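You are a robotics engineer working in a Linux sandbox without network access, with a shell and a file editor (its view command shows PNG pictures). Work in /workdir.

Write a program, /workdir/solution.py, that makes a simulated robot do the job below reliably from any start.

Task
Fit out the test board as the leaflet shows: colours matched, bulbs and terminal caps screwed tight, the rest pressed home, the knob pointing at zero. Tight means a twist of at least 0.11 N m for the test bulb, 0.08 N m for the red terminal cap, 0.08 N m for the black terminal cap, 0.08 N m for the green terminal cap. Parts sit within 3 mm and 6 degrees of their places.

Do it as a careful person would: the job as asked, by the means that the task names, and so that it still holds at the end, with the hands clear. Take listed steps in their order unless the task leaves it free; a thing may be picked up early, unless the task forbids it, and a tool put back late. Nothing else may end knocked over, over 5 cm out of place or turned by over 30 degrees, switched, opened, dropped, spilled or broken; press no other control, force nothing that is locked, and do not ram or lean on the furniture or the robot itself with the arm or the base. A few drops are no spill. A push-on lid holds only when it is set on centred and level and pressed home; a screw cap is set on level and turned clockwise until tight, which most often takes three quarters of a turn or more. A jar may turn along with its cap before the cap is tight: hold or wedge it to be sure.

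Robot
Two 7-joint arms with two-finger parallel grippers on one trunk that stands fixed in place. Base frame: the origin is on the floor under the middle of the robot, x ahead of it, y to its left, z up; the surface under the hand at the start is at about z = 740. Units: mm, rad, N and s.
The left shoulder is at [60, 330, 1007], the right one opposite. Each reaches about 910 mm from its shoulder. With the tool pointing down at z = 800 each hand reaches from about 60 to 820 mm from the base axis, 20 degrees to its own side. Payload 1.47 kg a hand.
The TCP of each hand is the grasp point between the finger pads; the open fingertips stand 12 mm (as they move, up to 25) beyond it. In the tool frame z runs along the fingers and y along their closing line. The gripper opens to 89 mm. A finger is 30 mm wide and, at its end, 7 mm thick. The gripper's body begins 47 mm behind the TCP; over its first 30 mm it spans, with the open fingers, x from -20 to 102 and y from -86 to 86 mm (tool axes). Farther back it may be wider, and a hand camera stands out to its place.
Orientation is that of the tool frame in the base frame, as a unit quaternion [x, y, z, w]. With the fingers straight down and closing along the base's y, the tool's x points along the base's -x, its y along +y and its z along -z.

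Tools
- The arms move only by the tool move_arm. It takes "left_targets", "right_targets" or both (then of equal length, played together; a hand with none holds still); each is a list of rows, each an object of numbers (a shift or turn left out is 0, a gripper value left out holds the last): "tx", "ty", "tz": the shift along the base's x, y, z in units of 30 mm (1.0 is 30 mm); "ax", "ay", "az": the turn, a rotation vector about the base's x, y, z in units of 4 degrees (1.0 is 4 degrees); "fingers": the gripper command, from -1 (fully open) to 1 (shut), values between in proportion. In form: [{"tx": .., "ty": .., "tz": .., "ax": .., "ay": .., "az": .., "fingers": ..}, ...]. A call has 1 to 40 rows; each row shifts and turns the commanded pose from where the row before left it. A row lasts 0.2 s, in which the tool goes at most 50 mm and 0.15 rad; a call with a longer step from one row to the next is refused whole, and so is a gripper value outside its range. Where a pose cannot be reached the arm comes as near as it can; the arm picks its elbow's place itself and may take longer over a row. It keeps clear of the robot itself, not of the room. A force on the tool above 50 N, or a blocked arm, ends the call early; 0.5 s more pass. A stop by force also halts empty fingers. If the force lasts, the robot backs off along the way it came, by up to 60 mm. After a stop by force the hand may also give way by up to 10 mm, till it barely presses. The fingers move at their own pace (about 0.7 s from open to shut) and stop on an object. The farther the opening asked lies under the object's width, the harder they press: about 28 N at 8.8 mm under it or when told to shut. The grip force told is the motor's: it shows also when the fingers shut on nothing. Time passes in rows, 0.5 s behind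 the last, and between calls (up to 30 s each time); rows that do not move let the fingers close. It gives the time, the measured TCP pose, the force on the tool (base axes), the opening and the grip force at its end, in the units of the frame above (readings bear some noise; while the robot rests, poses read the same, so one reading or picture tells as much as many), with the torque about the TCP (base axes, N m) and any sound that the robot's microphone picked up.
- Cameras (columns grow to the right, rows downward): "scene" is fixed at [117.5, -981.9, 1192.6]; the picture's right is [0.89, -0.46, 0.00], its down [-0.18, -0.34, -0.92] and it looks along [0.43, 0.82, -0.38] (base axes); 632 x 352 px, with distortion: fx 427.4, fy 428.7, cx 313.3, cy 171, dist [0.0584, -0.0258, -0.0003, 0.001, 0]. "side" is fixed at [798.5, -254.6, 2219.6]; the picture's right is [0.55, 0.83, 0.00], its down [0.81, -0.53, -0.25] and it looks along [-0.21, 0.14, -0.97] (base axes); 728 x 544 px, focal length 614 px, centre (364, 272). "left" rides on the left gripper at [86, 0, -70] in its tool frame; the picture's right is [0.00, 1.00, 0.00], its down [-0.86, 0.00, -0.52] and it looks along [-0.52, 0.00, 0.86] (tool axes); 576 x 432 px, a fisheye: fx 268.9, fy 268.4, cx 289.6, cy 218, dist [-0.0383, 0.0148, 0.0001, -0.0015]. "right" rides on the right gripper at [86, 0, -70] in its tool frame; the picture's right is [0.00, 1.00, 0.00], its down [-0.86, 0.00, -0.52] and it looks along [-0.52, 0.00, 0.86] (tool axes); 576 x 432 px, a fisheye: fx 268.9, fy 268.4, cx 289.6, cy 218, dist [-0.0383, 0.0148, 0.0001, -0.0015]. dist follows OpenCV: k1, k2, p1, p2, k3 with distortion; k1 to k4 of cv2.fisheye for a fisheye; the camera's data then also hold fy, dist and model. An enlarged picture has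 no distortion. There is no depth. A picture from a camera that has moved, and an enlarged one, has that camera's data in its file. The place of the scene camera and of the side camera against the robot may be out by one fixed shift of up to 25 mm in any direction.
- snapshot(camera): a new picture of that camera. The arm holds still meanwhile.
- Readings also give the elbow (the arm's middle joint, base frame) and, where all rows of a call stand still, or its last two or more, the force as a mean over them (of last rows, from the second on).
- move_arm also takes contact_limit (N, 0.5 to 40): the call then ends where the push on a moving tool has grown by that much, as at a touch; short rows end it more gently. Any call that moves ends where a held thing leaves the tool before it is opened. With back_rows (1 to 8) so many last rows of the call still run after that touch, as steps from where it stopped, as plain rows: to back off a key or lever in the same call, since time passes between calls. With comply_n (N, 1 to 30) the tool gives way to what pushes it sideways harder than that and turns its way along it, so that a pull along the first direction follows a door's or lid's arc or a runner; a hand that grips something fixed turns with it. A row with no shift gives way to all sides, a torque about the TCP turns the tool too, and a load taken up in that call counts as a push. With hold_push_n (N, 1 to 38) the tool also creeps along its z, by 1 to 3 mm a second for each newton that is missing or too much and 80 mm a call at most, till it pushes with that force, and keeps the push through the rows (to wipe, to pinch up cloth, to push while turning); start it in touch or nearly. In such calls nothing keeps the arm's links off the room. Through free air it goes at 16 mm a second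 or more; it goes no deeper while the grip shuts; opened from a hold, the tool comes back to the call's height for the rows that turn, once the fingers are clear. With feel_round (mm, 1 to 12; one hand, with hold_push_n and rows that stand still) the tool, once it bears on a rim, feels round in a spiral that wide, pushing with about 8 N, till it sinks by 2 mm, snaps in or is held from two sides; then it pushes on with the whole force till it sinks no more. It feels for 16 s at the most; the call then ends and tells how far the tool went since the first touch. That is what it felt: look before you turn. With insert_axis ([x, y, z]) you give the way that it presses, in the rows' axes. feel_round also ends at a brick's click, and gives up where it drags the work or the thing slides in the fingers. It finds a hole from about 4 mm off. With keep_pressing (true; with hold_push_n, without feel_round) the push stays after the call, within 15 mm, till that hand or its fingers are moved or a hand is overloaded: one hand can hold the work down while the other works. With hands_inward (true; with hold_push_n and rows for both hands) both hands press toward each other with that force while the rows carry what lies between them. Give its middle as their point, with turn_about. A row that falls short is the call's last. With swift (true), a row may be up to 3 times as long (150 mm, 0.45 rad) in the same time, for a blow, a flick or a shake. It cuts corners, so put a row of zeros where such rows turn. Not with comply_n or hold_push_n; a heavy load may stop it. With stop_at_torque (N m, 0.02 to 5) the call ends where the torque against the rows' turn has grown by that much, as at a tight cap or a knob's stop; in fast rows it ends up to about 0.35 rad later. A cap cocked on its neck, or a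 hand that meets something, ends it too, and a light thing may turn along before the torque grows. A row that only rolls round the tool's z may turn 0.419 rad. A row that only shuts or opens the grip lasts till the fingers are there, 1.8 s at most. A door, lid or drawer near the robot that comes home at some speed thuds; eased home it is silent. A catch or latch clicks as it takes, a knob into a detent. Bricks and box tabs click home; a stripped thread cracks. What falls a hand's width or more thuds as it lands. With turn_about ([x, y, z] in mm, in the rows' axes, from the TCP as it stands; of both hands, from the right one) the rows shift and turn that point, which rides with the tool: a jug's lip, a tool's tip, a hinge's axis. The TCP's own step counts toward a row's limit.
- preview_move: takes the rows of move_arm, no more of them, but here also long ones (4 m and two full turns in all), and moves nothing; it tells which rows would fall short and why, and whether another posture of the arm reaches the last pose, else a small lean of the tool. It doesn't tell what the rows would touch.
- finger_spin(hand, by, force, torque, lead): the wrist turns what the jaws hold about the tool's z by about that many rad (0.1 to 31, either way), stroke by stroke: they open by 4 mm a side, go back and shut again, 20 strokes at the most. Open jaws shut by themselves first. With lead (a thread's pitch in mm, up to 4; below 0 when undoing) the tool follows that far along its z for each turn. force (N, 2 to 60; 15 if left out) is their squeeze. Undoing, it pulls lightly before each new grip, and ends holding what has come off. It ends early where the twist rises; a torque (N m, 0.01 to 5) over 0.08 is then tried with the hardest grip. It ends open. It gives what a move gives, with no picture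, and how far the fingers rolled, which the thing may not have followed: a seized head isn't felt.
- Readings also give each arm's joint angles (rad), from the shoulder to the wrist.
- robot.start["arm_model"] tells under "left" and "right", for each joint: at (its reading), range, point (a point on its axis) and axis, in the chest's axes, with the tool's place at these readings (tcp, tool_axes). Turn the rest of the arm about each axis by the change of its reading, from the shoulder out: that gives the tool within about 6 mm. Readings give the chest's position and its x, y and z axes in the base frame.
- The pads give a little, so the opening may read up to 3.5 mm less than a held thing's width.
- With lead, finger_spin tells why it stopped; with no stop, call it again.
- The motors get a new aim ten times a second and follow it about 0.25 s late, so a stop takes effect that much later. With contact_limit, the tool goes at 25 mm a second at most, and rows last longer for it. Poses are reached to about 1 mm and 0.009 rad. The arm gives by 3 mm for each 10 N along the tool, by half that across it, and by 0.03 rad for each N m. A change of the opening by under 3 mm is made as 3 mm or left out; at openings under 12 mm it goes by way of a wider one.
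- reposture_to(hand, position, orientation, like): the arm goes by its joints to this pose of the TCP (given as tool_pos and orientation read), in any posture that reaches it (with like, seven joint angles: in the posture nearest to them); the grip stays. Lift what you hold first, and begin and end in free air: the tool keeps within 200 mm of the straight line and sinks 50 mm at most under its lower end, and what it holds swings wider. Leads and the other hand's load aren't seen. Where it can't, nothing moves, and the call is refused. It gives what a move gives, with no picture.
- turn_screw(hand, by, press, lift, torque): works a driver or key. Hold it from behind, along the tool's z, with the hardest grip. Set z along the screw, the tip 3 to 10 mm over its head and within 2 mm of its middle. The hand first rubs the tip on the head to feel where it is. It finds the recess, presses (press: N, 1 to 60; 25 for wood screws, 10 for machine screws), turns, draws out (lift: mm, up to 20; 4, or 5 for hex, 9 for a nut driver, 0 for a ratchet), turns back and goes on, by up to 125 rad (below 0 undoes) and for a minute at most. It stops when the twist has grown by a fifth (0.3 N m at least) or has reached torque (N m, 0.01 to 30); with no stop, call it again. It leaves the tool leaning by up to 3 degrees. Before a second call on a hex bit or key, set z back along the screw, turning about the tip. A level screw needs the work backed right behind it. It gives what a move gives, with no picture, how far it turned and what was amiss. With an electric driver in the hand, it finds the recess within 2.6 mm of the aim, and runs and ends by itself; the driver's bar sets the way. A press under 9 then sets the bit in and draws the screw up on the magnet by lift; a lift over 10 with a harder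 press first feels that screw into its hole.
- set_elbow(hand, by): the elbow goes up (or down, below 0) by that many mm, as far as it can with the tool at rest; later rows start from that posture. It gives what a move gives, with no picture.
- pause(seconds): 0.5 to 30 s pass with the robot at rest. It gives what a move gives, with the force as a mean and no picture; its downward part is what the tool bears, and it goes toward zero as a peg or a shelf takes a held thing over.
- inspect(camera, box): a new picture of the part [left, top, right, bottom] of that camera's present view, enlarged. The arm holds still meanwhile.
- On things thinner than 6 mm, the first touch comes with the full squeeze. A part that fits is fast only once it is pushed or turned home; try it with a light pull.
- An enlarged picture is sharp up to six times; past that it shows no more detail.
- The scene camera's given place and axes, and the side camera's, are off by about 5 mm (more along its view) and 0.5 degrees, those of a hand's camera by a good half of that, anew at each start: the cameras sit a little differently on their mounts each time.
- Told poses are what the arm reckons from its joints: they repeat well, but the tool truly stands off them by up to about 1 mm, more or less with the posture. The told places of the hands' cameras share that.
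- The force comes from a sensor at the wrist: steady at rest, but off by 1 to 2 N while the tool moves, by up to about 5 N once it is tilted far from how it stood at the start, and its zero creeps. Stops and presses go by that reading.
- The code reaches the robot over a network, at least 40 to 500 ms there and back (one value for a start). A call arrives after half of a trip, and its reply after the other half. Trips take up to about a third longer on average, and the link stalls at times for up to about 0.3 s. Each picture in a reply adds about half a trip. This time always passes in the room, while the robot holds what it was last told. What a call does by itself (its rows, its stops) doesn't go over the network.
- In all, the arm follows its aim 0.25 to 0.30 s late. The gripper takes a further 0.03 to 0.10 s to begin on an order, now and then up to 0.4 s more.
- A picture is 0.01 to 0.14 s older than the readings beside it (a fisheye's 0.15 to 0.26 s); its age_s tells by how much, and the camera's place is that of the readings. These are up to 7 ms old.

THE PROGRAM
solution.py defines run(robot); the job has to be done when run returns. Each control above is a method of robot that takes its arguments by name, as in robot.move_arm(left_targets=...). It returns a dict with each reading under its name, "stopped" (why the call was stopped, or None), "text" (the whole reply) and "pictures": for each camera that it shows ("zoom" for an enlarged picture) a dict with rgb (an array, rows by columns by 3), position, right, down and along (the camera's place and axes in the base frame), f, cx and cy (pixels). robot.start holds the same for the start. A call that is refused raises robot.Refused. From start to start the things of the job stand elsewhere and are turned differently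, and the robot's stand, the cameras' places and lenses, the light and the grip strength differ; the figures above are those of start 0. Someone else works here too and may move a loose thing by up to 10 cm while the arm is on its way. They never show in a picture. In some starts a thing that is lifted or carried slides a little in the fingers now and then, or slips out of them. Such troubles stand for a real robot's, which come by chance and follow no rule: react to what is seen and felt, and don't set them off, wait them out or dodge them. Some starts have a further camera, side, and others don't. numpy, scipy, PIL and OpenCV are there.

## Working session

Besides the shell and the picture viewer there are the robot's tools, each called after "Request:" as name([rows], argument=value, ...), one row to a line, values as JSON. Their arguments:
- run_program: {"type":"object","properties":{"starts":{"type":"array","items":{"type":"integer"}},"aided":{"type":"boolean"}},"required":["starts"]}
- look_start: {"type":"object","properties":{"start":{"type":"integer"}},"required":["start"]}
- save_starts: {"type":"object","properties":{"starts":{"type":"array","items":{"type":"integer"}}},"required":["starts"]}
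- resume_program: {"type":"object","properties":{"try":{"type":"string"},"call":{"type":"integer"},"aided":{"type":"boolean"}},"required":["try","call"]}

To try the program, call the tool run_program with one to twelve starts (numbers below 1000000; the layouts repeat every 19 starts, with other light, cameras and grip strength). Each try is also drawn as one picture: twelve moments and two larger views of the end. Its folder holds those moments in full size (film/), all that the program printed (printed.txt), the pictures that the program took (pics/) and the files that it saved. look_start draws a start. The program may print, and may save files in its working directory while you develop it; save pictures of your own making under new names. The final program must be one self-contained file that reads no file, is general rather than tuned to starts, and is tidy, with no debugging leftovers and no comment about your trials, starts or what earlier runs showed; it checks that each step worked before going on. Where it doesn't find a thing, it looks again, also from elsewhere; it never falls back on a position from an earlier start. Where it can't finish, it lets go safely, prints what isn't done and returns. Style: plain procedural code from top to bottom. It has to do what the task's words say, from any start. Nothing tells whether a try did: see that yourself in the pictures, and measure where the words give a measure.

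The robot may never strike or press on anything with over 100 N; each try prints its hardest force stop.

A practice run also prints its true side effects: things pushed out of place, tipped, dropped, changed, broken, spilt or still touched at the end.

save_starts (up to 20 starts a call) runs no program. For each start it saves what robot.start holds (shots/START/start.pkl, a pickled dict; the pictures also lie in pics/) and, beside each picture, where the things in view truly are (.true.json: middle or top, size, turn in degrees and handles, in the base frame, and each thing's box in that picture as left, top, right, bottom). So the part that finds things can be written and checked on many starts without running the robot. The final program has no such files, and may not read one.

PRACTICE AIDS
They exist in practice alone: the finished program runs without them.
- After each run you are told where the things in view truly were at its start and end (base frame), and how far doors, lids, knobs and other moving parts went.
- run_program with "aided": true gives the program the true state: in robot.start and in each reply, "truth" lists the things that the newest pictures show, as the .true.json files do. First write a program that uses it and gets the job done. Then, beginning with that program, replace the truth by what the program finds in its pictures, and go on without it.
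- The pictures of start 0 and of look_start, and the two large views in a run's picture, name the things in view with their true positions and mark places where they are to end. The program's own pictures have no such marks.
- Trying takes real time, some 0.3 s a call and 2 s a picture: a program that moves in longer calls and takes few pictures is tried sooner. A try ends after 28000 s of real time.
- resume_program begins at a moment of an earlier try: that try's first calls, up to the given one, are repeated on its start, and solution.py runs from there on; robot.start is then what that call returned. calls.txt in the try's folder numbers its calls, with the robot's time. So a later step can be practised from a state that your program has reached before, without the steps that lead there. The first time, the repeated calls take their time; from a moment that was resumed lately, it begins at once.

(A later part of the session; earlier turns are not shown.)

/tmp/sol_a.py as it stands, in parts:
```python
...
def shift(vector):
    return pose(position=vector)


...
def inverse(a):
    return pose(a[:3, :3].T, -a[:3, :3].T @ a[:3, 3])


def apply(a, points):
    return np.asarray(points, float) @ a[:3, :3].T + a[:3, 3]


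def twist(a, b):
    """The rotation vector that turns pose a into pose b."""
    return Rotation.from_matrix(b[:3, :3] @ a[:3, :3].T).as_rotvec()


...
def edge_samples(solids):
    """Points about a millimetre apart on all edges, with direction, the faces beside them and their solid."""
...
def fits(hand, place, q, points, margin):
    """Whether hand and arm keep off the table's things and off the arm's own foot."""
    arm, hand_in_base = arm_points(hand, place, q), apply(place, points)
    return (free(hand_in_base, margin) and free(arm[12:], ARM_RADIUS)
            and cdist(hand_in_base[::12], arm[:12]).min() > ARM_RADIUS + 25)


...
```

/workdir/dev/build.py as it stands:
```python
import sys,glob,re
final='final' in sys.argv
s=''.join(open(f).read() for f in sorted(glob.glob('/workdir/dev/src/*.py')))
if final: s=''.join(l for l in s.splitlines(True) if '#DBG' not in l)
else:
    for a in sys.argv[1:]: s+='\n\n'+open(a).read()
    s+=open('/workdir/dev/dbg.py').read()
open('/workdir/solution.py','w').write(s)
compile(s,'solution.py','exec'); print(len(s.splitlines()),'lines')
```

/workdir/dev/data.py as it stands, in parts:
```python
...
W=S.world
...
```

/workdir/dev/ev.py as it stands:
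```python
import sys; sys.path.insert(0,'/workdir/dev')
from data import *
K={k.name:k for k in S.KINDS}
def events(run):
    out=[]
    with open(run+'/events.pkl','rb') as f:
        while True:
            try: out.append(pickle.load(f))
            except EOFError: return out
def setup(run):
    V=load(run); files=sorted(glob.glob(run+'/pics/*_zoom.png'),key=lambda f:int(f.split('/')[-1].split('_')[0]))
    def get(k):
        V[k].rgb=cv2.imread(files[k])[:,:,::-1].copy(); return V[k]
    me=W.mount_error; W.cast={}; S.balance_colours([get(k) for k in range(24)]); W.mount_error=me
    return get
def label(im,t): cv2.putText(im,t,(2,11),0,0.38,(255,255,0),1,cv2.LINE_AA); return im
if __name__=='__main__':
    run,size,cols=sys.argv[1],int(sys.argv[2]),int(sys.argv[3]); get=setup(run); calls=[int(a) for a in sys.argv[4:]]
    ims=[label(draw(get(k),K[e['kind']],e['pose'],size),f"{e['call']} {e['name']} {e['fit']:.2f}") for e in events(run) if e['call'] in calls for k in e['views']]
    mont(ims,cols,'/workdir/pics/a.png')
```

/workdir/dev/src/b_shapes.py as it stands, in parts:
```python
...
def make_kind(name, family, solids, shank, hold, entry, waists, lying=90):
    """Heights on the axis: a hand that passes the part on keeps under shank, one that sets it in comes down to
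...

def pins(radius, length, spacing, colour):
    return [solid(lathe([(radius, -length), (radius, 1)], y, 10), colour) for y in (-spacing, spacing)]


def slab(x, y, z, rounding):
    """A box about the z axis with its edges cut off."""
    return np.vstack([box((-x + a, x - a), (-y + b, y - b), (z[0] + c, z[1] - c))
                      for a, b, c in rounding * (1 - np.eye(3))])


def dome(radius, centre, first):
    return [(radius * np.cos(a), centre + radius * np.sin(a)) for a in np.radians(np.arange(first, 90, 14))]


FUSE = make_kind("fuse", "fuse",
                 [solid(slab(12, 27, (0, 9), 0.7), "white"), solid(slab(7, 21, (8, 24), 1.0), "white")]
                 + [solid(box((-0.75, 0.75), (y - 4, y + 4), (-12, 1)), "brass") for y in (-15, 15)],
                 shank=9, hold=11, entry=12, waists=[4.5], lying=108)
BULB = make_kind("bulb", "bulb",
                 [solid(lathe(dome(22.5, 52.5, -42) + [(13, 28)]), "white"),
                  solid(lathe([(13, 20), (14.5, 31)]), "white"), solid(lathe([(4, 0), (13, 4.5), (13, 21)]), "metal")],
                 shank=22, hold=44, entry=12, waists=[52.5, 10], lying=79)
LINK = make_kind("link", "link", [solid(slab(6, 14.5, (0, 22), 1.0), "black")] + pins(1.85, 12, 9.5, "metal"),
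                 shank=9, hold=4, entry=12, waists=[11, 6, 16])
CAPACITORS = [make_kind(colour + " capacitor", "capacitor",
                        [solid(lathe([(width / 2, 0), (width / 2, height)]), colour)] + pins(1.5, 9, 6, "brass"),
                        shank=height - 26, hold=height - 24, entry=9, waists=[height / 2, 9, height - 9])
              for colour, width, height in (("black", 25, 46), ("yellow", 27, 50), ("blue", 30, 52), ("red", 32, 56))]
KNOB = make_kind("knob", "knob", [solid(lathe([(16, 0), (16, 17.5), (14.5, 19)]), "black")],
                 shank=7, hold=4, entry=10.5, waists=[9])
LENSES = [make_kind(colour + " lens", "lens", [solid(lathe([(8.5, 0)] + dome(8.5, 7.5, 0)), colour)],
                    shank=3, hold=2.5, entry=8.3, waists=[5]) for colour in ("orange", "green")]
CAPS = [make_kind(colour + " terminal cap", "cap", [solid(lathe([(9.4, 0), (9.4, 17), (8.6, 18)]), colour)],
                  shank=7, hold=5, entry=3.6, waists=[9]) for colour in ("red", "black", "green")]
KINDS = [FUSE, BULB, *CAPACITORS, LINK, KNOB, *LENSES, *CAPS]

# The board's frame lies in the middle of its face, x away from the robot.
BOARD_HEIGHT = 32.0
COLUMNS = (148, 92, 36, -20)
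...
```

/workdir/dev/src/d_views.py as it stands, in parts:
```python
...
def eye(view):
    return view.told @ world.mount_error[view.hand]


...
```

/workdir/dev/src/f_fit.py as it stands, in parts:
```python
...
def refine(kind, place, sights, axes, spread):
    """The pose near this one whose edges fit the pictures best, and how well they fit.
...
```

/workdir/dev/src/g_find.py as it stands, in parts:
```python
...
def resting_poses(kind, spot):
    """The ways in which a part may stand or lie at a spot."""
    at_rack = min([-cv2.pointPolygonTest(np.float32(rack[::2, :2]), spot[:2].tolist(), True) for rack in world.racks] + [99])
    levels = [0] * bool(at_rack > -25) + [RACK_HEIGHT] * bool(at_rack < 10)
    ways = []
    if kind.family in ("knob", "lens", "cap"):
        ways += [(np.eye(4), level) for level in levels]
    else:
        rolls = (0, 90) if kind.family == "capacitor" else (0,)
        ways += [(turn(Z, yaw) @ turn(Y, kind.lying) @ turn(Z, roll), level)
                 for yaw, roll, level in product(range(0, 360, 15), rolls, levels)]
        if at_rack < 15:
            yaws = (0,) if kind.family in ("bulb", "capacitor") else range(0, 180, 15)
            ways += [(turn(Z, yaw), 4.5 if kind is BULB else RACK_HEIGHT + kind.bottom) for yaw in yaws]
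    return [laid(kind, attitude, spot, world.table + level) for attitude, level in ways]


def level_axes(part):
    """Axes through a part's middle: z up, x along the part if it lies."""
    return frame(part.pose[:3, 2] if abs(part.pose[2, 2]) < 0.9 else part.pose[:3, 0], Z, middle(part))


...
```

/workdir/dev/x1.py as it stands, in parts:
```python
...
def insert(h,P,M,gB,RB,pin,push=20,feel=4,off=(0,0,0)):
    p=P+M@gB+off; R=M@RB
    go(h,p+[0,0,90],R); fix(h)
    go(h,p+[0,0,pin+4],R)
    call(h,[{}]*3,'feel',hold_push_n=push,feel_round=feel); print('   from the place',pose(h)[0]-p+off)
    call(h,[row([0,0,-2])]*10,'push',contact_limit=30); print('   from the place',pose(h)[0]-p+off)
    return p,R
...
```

View /workdir/pics/a.png

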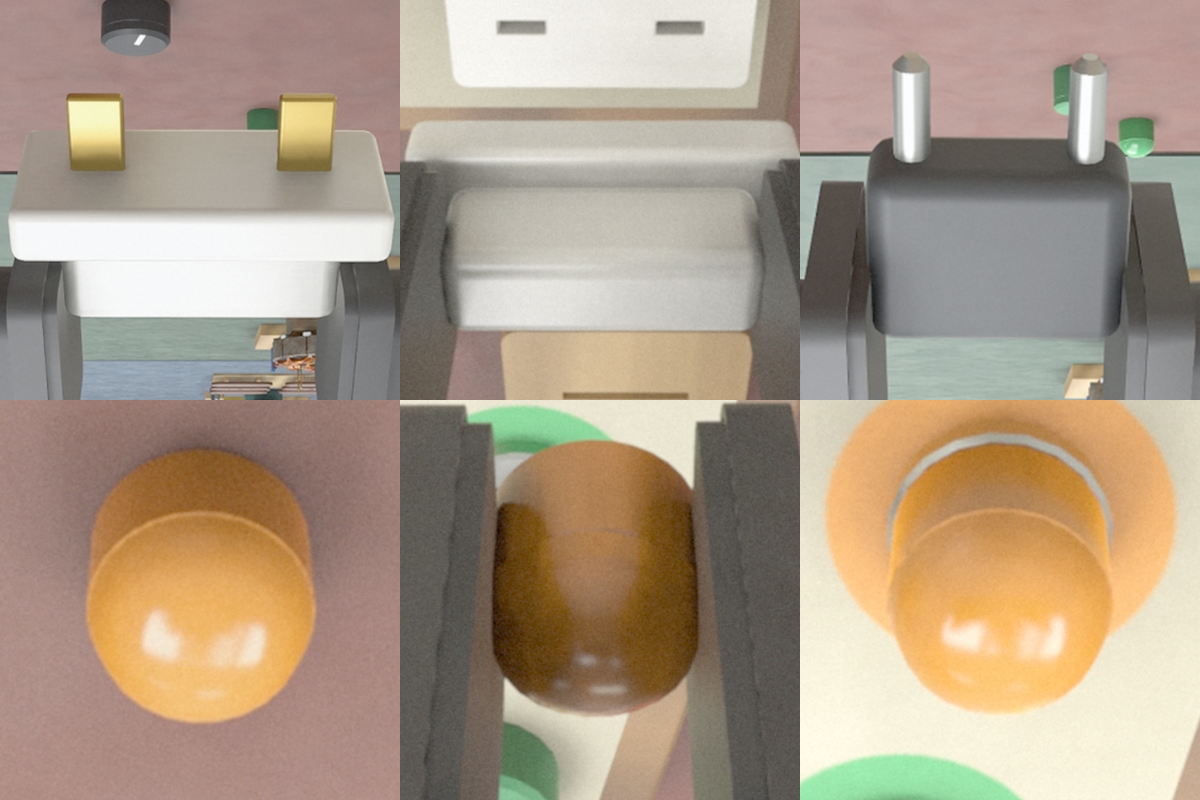

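```bash
cd /workdir && export OMP_NUM_THREADS=1 && cat > dev/shapefit.py <<'E'
import sys; sys.path.insert(0,'/workdir/dev')
from ev import *
import time
solid,lathe,box=S.solid,S.lathe,S.box
def slab(x,y,z,r):
    ball=lathe([(r*np.cos(a),r*np.sin(a)) for a in np.radians((-90,-60,-30,0,30,60,90))],sides=12)
    return np.unique((box((r-x,x-r),(r-y,y-r),(z[0]+r,z[1]-r))[:,None]+ball).reshape(-1,3).round(6),axis=0)
def pins(r,l,s,c,col): return [solid(lathe([(r-0.55*c,-l),(r,c-l),(r,1)],y,10),col) for y in (-s,s)]
def arc(r,z,rx,rz,first=0): return [(r+rx*np.cos(a),z+rz*np.sin(a)) for a in np.radians(np.arange(first,90,14))]
CAP={'black':(25,46),'yellow':(27,50),'blue':(30,52),'red':(32,56)}
M={'fuse':(dict(px=12,py=27,ph=9,pr=1.5,hx=7,hy=21,top=24,hr=2.5,bx=.75,by=4,bl=12,bs=15),
     lambda n,px,py,ph,pr,hx,hy,top,hr,bx,by,bl,bs:[solid(slab(px,py,(0,ph),pr),'white'),solid(slab(hx,hy,(ph-3,top),hr),'white')]+[solid(box((-bx,bx),(y-by,y+by),(-bl,1)),'brass') for y in (-bs,bs)]),
   'link':(dict(x=6,y=14.5,h=22,r=2.5,pr=1.85,l=12,s=9.5,c=1.5),lambda n,x,y,h,r,pr,l,s,c:[solid(slab(x,y,(0,h),r),'black')]+pins(pr,l,s,c,'metal')),
   'capacitor':(dict(dr=0,dh=0,cb=1,ct=1.2,pr=1.5,l=9,s=6,c=1),lambda n,dr,dh,cb,ct,pr,l,s,c:(lambda col,R,H:[solid(lathe([(R-cb,0),(R,cb),(R,H-ct),(R-ct,H)]),col)]+pins(pr,l,s,c,'brass'))(n.split()[0],CAP[n.split()[0]][0]/2+dr,CAP[n.split()[0]][1]+dh)),
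   'bulb':(dict(R=22.5,zc=52.5,nr=14.5,nz=31,br=13,bz=21,tr=4,tz=4.5),lambda n,R,zc,nr,nz,br,bz,tr,tz:[solid(lathe(arc(0,zc,R,R,-42)+[(nr-1.5,nz-3)]),'white'),solid(lathe([(br,bz-1),(nr,nz)]),'white'),solid(lathe([(tr,0),(br,tz),(br,bz)]),'metal')]),
   'lens':(dict(R=8.5,h=11,top=16,flat=0.1),lambda n,R,h,top,flat:[solid(lathe([(R,0)]+arc(flat,h,R-flat,top-h)),n.split()[0])]),
   'knob':(dict(R=16,h=19,c=1.5,cz=1.5),lambda n,R,h,c,cz:[solid(lathe([(R,0),(R,h-cz),(R-c,h)]),'black')]),
   'cap':(dict(R=9.4,h=18,c=.8,cz=1),lambda n,R,h,c,cz:[solid(lathe([(R,0),(R,h-cz),(R-c,h)]),n.split()[0])])}
def gather(runs,family,most):
    out=[]
    for run in runs:
        get=setup(run); ctx=(dict(W.mount_error),dict(W.cast)); ev=events(run); two=[];one=[]
        for e in ev:
            if K[e['kind']].family==family and e['fit']>.45:
                if len(e['views'])==2: two.append((ctx,e['kind'],[get(k) for k in e['views']],e['pose'] if family=='capacitor' else e['before'],'two'))
                elif e['name']=='hover': one.append((ctx,e['kind'],[get(e['views'][0])],e['pose'],'flat'))
        out+=two[:most]+one[:most]
    return out
def score(family,p,data,show=False):
    kinds={}; fits=[]
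    for ctx,name,views,place,mode in data:
        W.mount_error,W.cast=ctx
        if name not in kinds:
            sol=M[family][1](name,**p); kinds[name]=S.SimpleNamespace(**{**vars(K[name]),'solids':sol,'edges':S.edge_samples(sol)})
        k=kinds[name]; part=S.SimpleNamespace(kind=k,pose=place)
        axes,spread=(place@S.shift(k.middle),(1.2,1.2,1.2,1.2,1.2,1.2)) if mode=='two' else (S.level_axes(part),(1,1,.2,.3,.3,1))
        T,f=S.refine(k,place,[(v,np.eye(4)) for v in views],axes,spread); fits.append(f)
        if show: print(name,mode,round(f,2),(S.apply(S.inverse(place)@T,k.middle)-k.middle).round(1),np.degrees(S.twist(np.eye(4),S.inverse(place)@T)).round(1))
    return np.mean(fits)
if __name__=='__main__':
    runs=sorted(glob.glob('runs/'+sys.argv[1]+'_*'))
    for family in sys.argv[2:]:
        data=gather(runs,family,3); p=dict(M[family][0]); best=score(family,p,data); t=time.time(); print(family,len(data),'start',round(best,3),flush=True)
        for step in (.5,.25):
            for key in p:
                for d in (step,-step):
                    moved=False
                    while True:
                        q=dict(p); q[key]=round(q[key]+d,2)
                        try: s=score(family,q,data) if q[key]>0 or key[0]=='d' else 0
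                        except Exception: s=0
                        if s>best+.002: best,p,moved=s,q,True
                        else: break
                    if moved: break
            print(family,round(best,3),p,round(time.time()-t),flush=True)
E
(timeout 570 python3 dev/shapefit.py 014 fuse lens knob > /tmp/p1.txt 2>&1 & timeout 570 python3 dev/shapefit.py 014 link capacitor bulb > /tmp/p2.txt 2>&1; wait); cat /tmp/p1.txt /tmp/p2.txt
```

```text
fuse 18 start 1.156
fuse 1.164 {'px': 12, 'py': 27, 'ph': 9, 'pr': 1.5, 'hx': 6.5, 'hy': 21, 'top': 24, 'hr': 2.5, 'bx': 0.75, 'by': 4, 'bl': 12, 'bs': 15} 21
fuse 1.187 {'px': 12, 'py': 27, 'ph': 8.5, 'pr': 1.5, 'hx': 6.75, 'hy': 21, 'top': 24, 'hr': 2.5, 'bx': 0.75, 'by': 4, 'bl': 12, 'bs': 15} 43
lens 5 start 1.77
lens 1.793 {'R': 8.5, 'h': 11, 'top': 16.5, 'flat': 0.1} 1
lens 1.793 {'R': 8.5, 'h': 11, 'top': 16.5, 'flat': 0.1} 2
knob 3 start 0.913
knob 1.369 {'R': 16, 'h': 18.5, 'c': 2.0, 'cz': 1.5} 1
knob 1.369 {'R': 16, 'h': 18.5, 'c': 2.0, 'cz': 1.5} 1
link 18 start 1.131
link 1.256 {'x': 5.5, 'y': 14.5, 'h': 22, 'r': 2.5, 'pr': 1.85, 'l': 11.5, 's': 9.5, 'c': 2.0} 11
link 1.261 {'x': 5.5, 'y': 14.5, 'h': 22, 'r': 2.5, 'pr': 2.1, 'l': 11.5, 's': 9.5, 'c': 2.0} 21
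capacitor 18 start 0.913
capacitor 0.961 {'dr': 0, 'dh': 0.5, 'cb': 0.5, 'ct': 1.2, 'pr': 1.5, 'l': 9, 's': 6, 'c': 1.5} 15
capacitor 0.967 {'dr': 0, 'dh': 0.25, 'cb': 0.5, 'ct': 1.2, 'pr': 1.5, 'l': 9, 's': 6, 'c': 1.5} 30
bulb 16 start 0.773
bulb 0.85 {'R': 22.5, 'zc': 51.5, 'nr': 14.5, 'nz': 31, 'br': 13, 'bz': 21, 'tr': 4, 'tz': 4.5} 13
bulb 0.862 {'R': 22.75, 'zc': 51.5, 'nr': 14.5, 'nz': 31, 'br': 13, 'bz': 21, 'tr': 4, 'tz': 4.5} 25
```

```bash
cd /workdir && export OMP_NUM_THREADS=1 && cat > /tmp/t.py <<'E'
import sys; sys.path.insert(0,'/workdir/dev')
from shapefit import *
runs=sorted(glob.glob('runs/014_*'))
def scan(fam,base,**ks):
    data=gather(runs,fam,3)
    for k,vals in ks.items(): print(fam,k,[(v,round(float(score(fam,{**M[fam][0],**base,k:v},data)),3)) for v in vals],flush=True)
scan('link',dict(pr=2,c=2),r=(2,2.5,3,3.5),x=(5.5,5.75,6),y=(14,14.25,14.5),l=(11.5,12),h=(21.5,22))
scan('fuse',{},pr=(1,1.5,2,2.5),hr=(2,2.5,3,3.5),ph=(8,8.5,9),hx=(6,6.5,7),bl=(11.5,12))
scan('lens',{},h=(10,11,11.5,12,12.5),R=(8.25,8.5,8.75))
scan('knob',dict(c=2,cz=1.4),c=(1.5,2,2.5),cz=(1,1.4,2),h=(18.5,19),R=(15.75,16))
scan('bulb',dict(zc=52),zc=(51,51.5,52,52.5),R=(22.25,22.5,22.75),br=(12.75,13,13.25),bz=(21,24,26),tz=(3,4.5,6),nr=(14,14.5,15.5))
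E
python3 /tmp/t.py
```

```text
link r [(2, 1.059), (2.5, 1.152), (3, 1.284), (3.5, 1.254)]
link x [(5.5, 1.268), (5.75, 1.241), (6, 1.152)]
link y [(14, 1.107), (14.25, 1.176), (14.5, 1.152)]
link l [(11.5, 1.186), (12, 1.152)]
link h [(21.5, 1.253), (22, 1.152)]
fuse pr [(1, 1.108), (1.5, 1.156), (2, 1.157), (2.5, 1.121)]
fuse hr [(2, 1.107), (2.5, 1.156), (3, 1.165), (3.5, 1.152)]
fuse ph [(8, 1.137), (8.5, 1.156), (9, 1.156)]
fuse hx [(6, 1.098), (6.5, 1.164), (7, 1.156)]
fuse bl [(11.5, 1.153), (12, 1.156)]
lens h [(10, 1.714), (11, 1.77), (11.5, 1.759), (12, 1.66), (12.5, 1.559)]
lens R [(8.25, 1.564), (8.5, 1.77), (8.75, 1.51)]
knob c [(1.5, 0.89), (2, 1.326), (2.5, 1.325)]
knob cz [(1, 1.166), (1.4, 1.326), (2, 1.083)]
knob h [(18.5, 1.375), (19, 1.326)]
knob R [(15.75, 1.18), (16, 1.326)]
bulb zc [(51, 0.824), (51.5, 0.85), (52, 0.784), (52.5, 0.773)]
bulb R [(22.25, 0.723), (22.5, 0.784), (22.75, 0.853)]
bulb br [(12.75, 0.788), (13, 0.784), (13.25, 0.752)]
bulb bz [(21, 0.784), (24, 0.801), (26, 0.775)]
bulb tz [(3, 0.743), (4.5, 0.784), (6, 0.767)]
bulb nr [(14, 0.845), (14.5, 0.784), (15.5, 0.749)]
```

```bash
cd /workdir && export OMP_NUM_THREADS=1 && python3 - <<'E'
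s=open('dev/src/b_shapes.py').read()
a=s.index('def pins('); b=s.index('KINDS = [')
s=s[:a]+'''def pins(radius, length, spacing, colour):
    profile = [(0.45 * radius, -length), (radius, radius - length), (radius, 1)]
    return [solid(lathe(profile, y, 10), colour) for y in (-spacing, spacing)]


def arc(centre, radius, height, first=0, step=14):
    """The profile of a dome about a point on the axis, from that many degrees above its widest part."""
    return [(radius * np.cos(a), centre + height * np.sin(a)) for a in np.radians(np.arange(first, 90.1, step))]


def slab(x, y, z, rounding):
    """A box about the z axis with rounded edges."""
    core = box((rounding - x, x - rounding), (rounding - y, y - rounding), (z[0] + rounding, z[1] - rounding))
    ball = lathe(arc(0, rounding, rounding, -90, 30), sides=12)
    return np.unique((core[:, None] + ball).reshape(-1, 3).round(6), axis=0)


FUSE = make_kind("fuse", "fuse",
                 [solid(slab(12, 27, (0, 9), 1.8), "white"), solid(slab(7, 21, (6, 24), 3), "white")]
                 + [solid(box((-0.75, 0.75), (y - 4, y + 4), (-12, 1)), "brass") for y in (-15, 15)],
                 shank=9, hold=11, entry=12, waists=[4.5], lying=108)
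BULB = make_kind("bulb", "bulb",
                 [solid(lathe(arc(51.8, 22.7, 22.9, -42) + [(12.5, 28)]), "white"),
                  solid(lathe([(13, 23), (14, 31)]), "white"), solid(lathe([(4, 0), (13, 4.5), (13, 24)]), "metal")],
                 shank=22, hold=44, entry=12, waists=[52, 10], lying=79)
LINK = make_kind("link", "link", [solid(slab(6, 14.5, (0, 22), 3), "black")] + pins(2, 12, 9.5, "metal"),
                 shank=9, hold=4, entry=12, waists=[11, 6, 16])
CAPACITORS = [make_kind(colour + " capacitor", "capacitor",
                        [solid(lathe([(r - 0.5, 0), (r, 0.8), (r, top - 1.2), (r - 1.2, top)]), colour)]
                        + pins(1.5, 9, 6, "brass"), shank=top - 26, hold=top - 24, entry=9, waists=[top / 2, 9, top - 9])
              for colour, r, top in (("black", 12.5, 46), ("yellow", 13.5, 50), ("blue", 15, 52), ("red", 16, 56))]
KNOB = make_kind("knob", "knob", [solid(lathe([(16, 0), (16, 17.2), (13.8, 18.8)]), "black")],
                 shank=7, hold=4, entry=10.5, waists=[9])
LENSES = [make_kind(colour + " lens", "lens", [solid(lathe([(8.5, 0)] + arc(11.2, 8.5, 5)), colour)],
                    shank=3, hold=2.5, entry=8.3, waists=[5]) for colour in ("orange", "green")]
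CAPS = [make_kind(colour + " terminal cap", "cap", [solid(lathe([(9.4, 0), (9.4, 17), (8.6, 18)]), colour)],
                  shank=7, hold=5, entry=3.6, waists=[9]) for colour in ("red", "black", "green")]
'''+s[b:]
open('dev/src/b_shapes.py','w').write(s)
E
python3 dev/build.py && cat > /tmp/t.py <<'E'
import sys; sys.path.insert(0,'/workdir/dev')
from ev import *
np.set_printoptions(precision=1,suppress=True,linewidth=200)
print([(k.name,len(k.points),len(k.edges.points),len(k.corners)) for k in S.KINDS])
for run in sorted(glob.glob('runs/014_*')):
    get=setup(run); ev=[e for e in events(run)]
    for i,e in enumerate(ev[:-1]):
        k=K[e['kind']]; n=ev[i+1]
        if e['name']=='grip' and len(e['views'])==2 and n['name']=='grip' and len(n['views'])==1:
            vs=[get(j) for j in e['views']]; h=vs[0].hand; T,w=vs[0].hands[h]
            g0=S.inverse(T)@(e['pose'] if k.family=='capacitor' else e['before']); ax=S.shift(S.apply(g0,k.middle))
            g2,f2=S.refine(k,g0,[(v,T) for v in vs],ax,(2,.5,2,.7,3,.7))
            g1,f1=S.refine(k,g2,[(vs[0],T)],ax,(2,.5,2,.7,3,.7))
            v=get(n['views'][0]); g3,f3=S.refine(k,g2,[(v,v.hands[h][0])],ax,(2,.5,2,.7,3,.7))
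            d=lambda a,b:np.r_[S.apply(b,[0,0,k.bottom])-S.apply(a,[0,0,k.bottom]),np.degrees(S.twist(a,b))[1]]
            print(run[-1],e['call'],k.name[:10].ljust(10),h[0],'two',round(f2,2),d(g0,g2),'own',round(f1,2),d(g2,g1),'above',round(f3,2),d(g2,g3))
E
python3 /tmp/t.py
```

```text
1859 lines
[('fuse', 2276, 2736, 224), ('bulb', 3546, 3744, 360), ('black capacitor', 1793, 1676, 156), ('yellow capacitor', 2070, 1820, 156), ('blue capacitor', 2110, 1916, 156), ('red capacitor', 2790, 2012, 156), ('link', 821, 1328, 164), ('knob', 1146, 768, 72), ('orange lens', 458, 816, 192), ('green lens', 458, 816, 192), ('red terminal cap', 570, 576, 72), ('black terminal cap', 570, 576, 72), ('green terminal cap', 570, 576, 72)]
0 88 fuse       r two 1.11 [0.5 0.1 0.4 2. ] own 1.05 [0.6 0.4 1.  3.5] above 1.22 [ 0.6 -0.1  1.   4.2]
0 135 fuse       r two 1.11 [ 0.2 -0.1  0.3  1.9] own 1.23 [0.3 0.1 0.4 1.2] above 1.53 [0.3 0.1 0.8 1.9]
0 166 bulb       r two 0.73 [ 0.2 -0.2  1.2  1.4] own 0.9 [-0.9 -0.1  1.2 -0.1] above 0.75 [-1.1 -0.1 -0.4 -0.5]
0 210 bulb       r two 0.74 [-0.1  0.4  1.3  1. ] own 0.9 [-0.7  0.1  1.1 -0.1] above 0.78 [-0.9  0.2  0.6 -0.1]
0 237 black capa r two 0.9 [ 1.  -0.1 -0.1  2. ] own 0.92 [-0.1  0.1 -0.1 -0.2] above 0.79 [ 0.5  0.1 -0.1 -0.3]
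0 268 yellow cap r two 1.06 [ 0.4 -0.  -0.7  0.5] own 1.12 [ 0.4  0.  -0.4  0.1] above 0.93 [ 0.9 -0.  -1.   0.1]
0 300 blue capac l two 1.12 [ 1.7 -0.  -1.2  2.4] own 1.17 [-0.1  0.2  0.3  0.2] above 1.1 [0.5 0.3 0.1 0.5]
0 358 red capaci l two 1.2 [ 1.  -0.  -1.   0.9] own 1.26 [-0.1  0.2  0.2  0.1] above 1.13 [-0.2 -0.   0.2  0. ]
0 370 red capaci l two 1.16 [ 1.  -0.1 -1.   0.9] own 1.22 [ 0.1  0.1 -0.1  0.1] above 1.04 [-0.2  0.1  0.4  0.1]
0 657 link       r two 1.21 [ 0.9  0.1 -0.7  1.2] own 1.32 [-0.4  0.1  0.9  1.7] above 1.06 [-0.8 -0.1  0.7  1.6]
0 689 link       l two 1.03 [ 2.   0.5 -0.3  2.6] own 1.34 [-0.3  0.2  1.   1.5] above 1.01 [-0.6 -0.4  1.   1. ]
0 727 link       r two 1.1 [ 1.2  0.1 -0.8  0.7] own 1.14 [0.1 0.4 0.5 1.6] above 0.95 [-0.  -0.1  0.8  2.6]
0 761 link       r two 1.15 [ 0.6  0.1 -0.9  1.4] own 1.19 [-0.1  0.1  0.7  1.4] above 1.25 [ 0.1 -0.3  0.3  1.4]
3 100 fuse       r two 1.13 [ 0.6 -0.   0.5  1.7] own 1.31 [0.2 0.5 1.3 3.1] above 1.39 [-1.   0.   3.9  1.2]
3 145 fuse       r two 1.13 [ 0.9 -0.   0.7  2.3] own 1.26 [0.4 0.4 1.1 3.1] above 1.59 [ 0.2 -0.4  1.   2.3]
3 680 bulb       r two 0.67 [ 0.5 -0.1  0.2  0.9] own 0.94 [-0.7  0.2  1.3  0.3] above 0.81 [-0.6  0.1  0.6  0.4]
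3 704 black capa r two 0.9 [ 1.2 -0.  -0.8  1.4] own 0.93 [ 0.1  0.2 -0.3 -0.1] above 0.85 [-0.1  0.1 -0.4  0. ]
3 735 yellow cap r two 1.01 [ 0.7 -0.  -0.9  0.8] own 1.06 [ 0.2  0.  -0.2 -0. ] above 1.02 [ 0.4  0.1 -0.2 -0. ]
3 747 yellow cap r two 0.95 [ 0.8  0.  -0.9  0.9] own 1.05 [ 0.  -0.  -0.1 -0.1] above 1.05 [-0.9  0.4  1.9 -1.3]
3 760 yellow cap r two 0.89 [ 1.  -0.1 -0.9  1.1] own 1.13 [ 0.1  0.2 -0.2 -0.2] above 1.03 [-0.  -0.  -0.3 -0.1]
3 779 yellow cap l two 0.88 [-0.9 -0.4 -0.3  0.3] own 0.87 [-0.2 -0.1  0.1  0.1] above 0.87 [ 0.1 -0.3  0.   0.1]
3 802 yellow cap r two 1.03 [ 0.7  0.  -0.7  0.8] own 1.08 [ 0.2 -0.  -0.1  0.2] above 1.05 [-0.1 -0.6 -0.3 -0.3]
3 847 blue capac l two 1.26 [ 0.6 -0.1 -0.6  0.6] own 1.19 [ 0.1  0.1 -0.1  0.2] above 1.11 [ 0.4  0.1 -0.3 -0. ]
3 881 red capaci l two 1.23 [ 0.8  0.  -0.8  0.9] own 1.23 [ 0.2  0.1 -0.2 -0. ] above 1.03 [-0.   0.1  0.7  0.3]
3 915 link       r two 1.15 [1.1 0.3 0.1 1. ] own 1.22 [0.3 0.2 0.2 1. ] above 0.94 [-0.1 -0.1  0.7  1.1]
3 948 link       r two 1.2 [ 1.5  0.  -0.2  2. ] own 1.3 [0.1 0.3 0.4 1.2] above 1.09 [-0.2  0.1  0.3  0.6]
3 980 link       r two 1.16 [ 1.2  0.5 -0.6  0.9] own 1.3 [-0.1  0.4  0.7  1.2] above 0.97 [-0.1  0.   0.2  0.9]
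3 1013 link       r two 1.19 [ 1.1 -0.  -0.9  1.3] own 1.26 [0.  0.2 0.3 0.9] above 1.09 [0.4 0.2 0.7 1.7]
5 90 fuse       r two 1.1 [-0.   0.1  0.6  1.1] own 1.06 [0.5 0.  1.3 3.5] above 1.35 [-0.2 -0.1  1.8  1.6]
5 133 fuse       r two 1.1 [-0.1  0.4  0.1  1.3] own 1.02 [0.4 0.3 1.  3.1] above 1.57 [-0.3  0.1 -0.   0.6]
5 595 bulb       l two 0.65 [-0.2  0.4  1.4  0.8] own 0.99 [-0.6 -0.   1.   0.2] above 1.13 [-0.8 -0.1  0.7 -0.1]
5 635 bulb       r two 0.71 [-0.5  0.3  3.2  1.6] own 0.99 [-0.7 -0.2  0.6 -0.2] above 0.82 [-1.1  0.2  0.1 -0.2]
5 670 black capa r two 0.95 [ 1.3  0.1 -1.   1.4] own 0.97 [ 0.  -0.3  0.3  0.4] above 0.87 [-0.4  0.   0.5  0. ]
5 1109 yellow cap r two 0.9 [ 0.6 -0.  -0.8  0.5] own 1.0 [ 0.5  0.  -0.2  0.5] above 1.03 [0.6 0.1 0.1 0.7]
5 1548 blue capac r two 1.15 [ 1.1  0.1 -0.8  1.1] own 1.15 [ 0.2 -0.2 -0.2 -0. ] above 1.05 [ 0.4 -0.2 -0.5  0.1]
5 1581 red capaci r two 1.18 [ 0.2 -0.  -0.   1. ] own 1.2 [ 0.3 -0.4 -0.3 -0.1] above 0.92 [-0.2  0.1 -0.4 -0.3]
5 1616 link       l two 0.92 [ 0.2  0.6 -0.8  0.5] own 1.32 [-0.2 -0.3  0.8  1.4] above 1.33 [ 0.1 -0.3  1.4  1.8]
5 1652 link       r two 1.24 [ 1.2  0.7 -1.1  1.1] own 1.32 [-0.1 -0.2  0.5  0.8] above 0.81 [-0.  -0.   0.5  2. ]
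5 1706 link       r two 1.06 [ 0.5  0.4 -0.9  0.4] own 1.18 [-0.2 -0.4  0.6  1.4] above 1.03 [-0.5 -0.3  0.6  1.1]
5 1791 link       r two 1.04 [ 0.9  0.2 -0.8  1. ] own 1.21 [-0.5 -0.5  1.   0.8] above 0.95 [-0.7  0.1  1.3  0.9]
```

```bash
cd /workdir && ls && wc -l dev/src/*.py
```

```text
dev
pics
runs
shots
solution.py
start0
views.pkl
  168 dev/src/a_base.py
  167 dev/src/b_shapes.py
  260 dev/src/c_motion.py
   94 dev/src/d_views.py
  233 dev/src/e_scene.py
  124 dev/src/f_fit.py
  179 dev/src/g_find.py
  219 dev/src/h_plan.py
  370 dev/src/i_work.py
 1814 total
```

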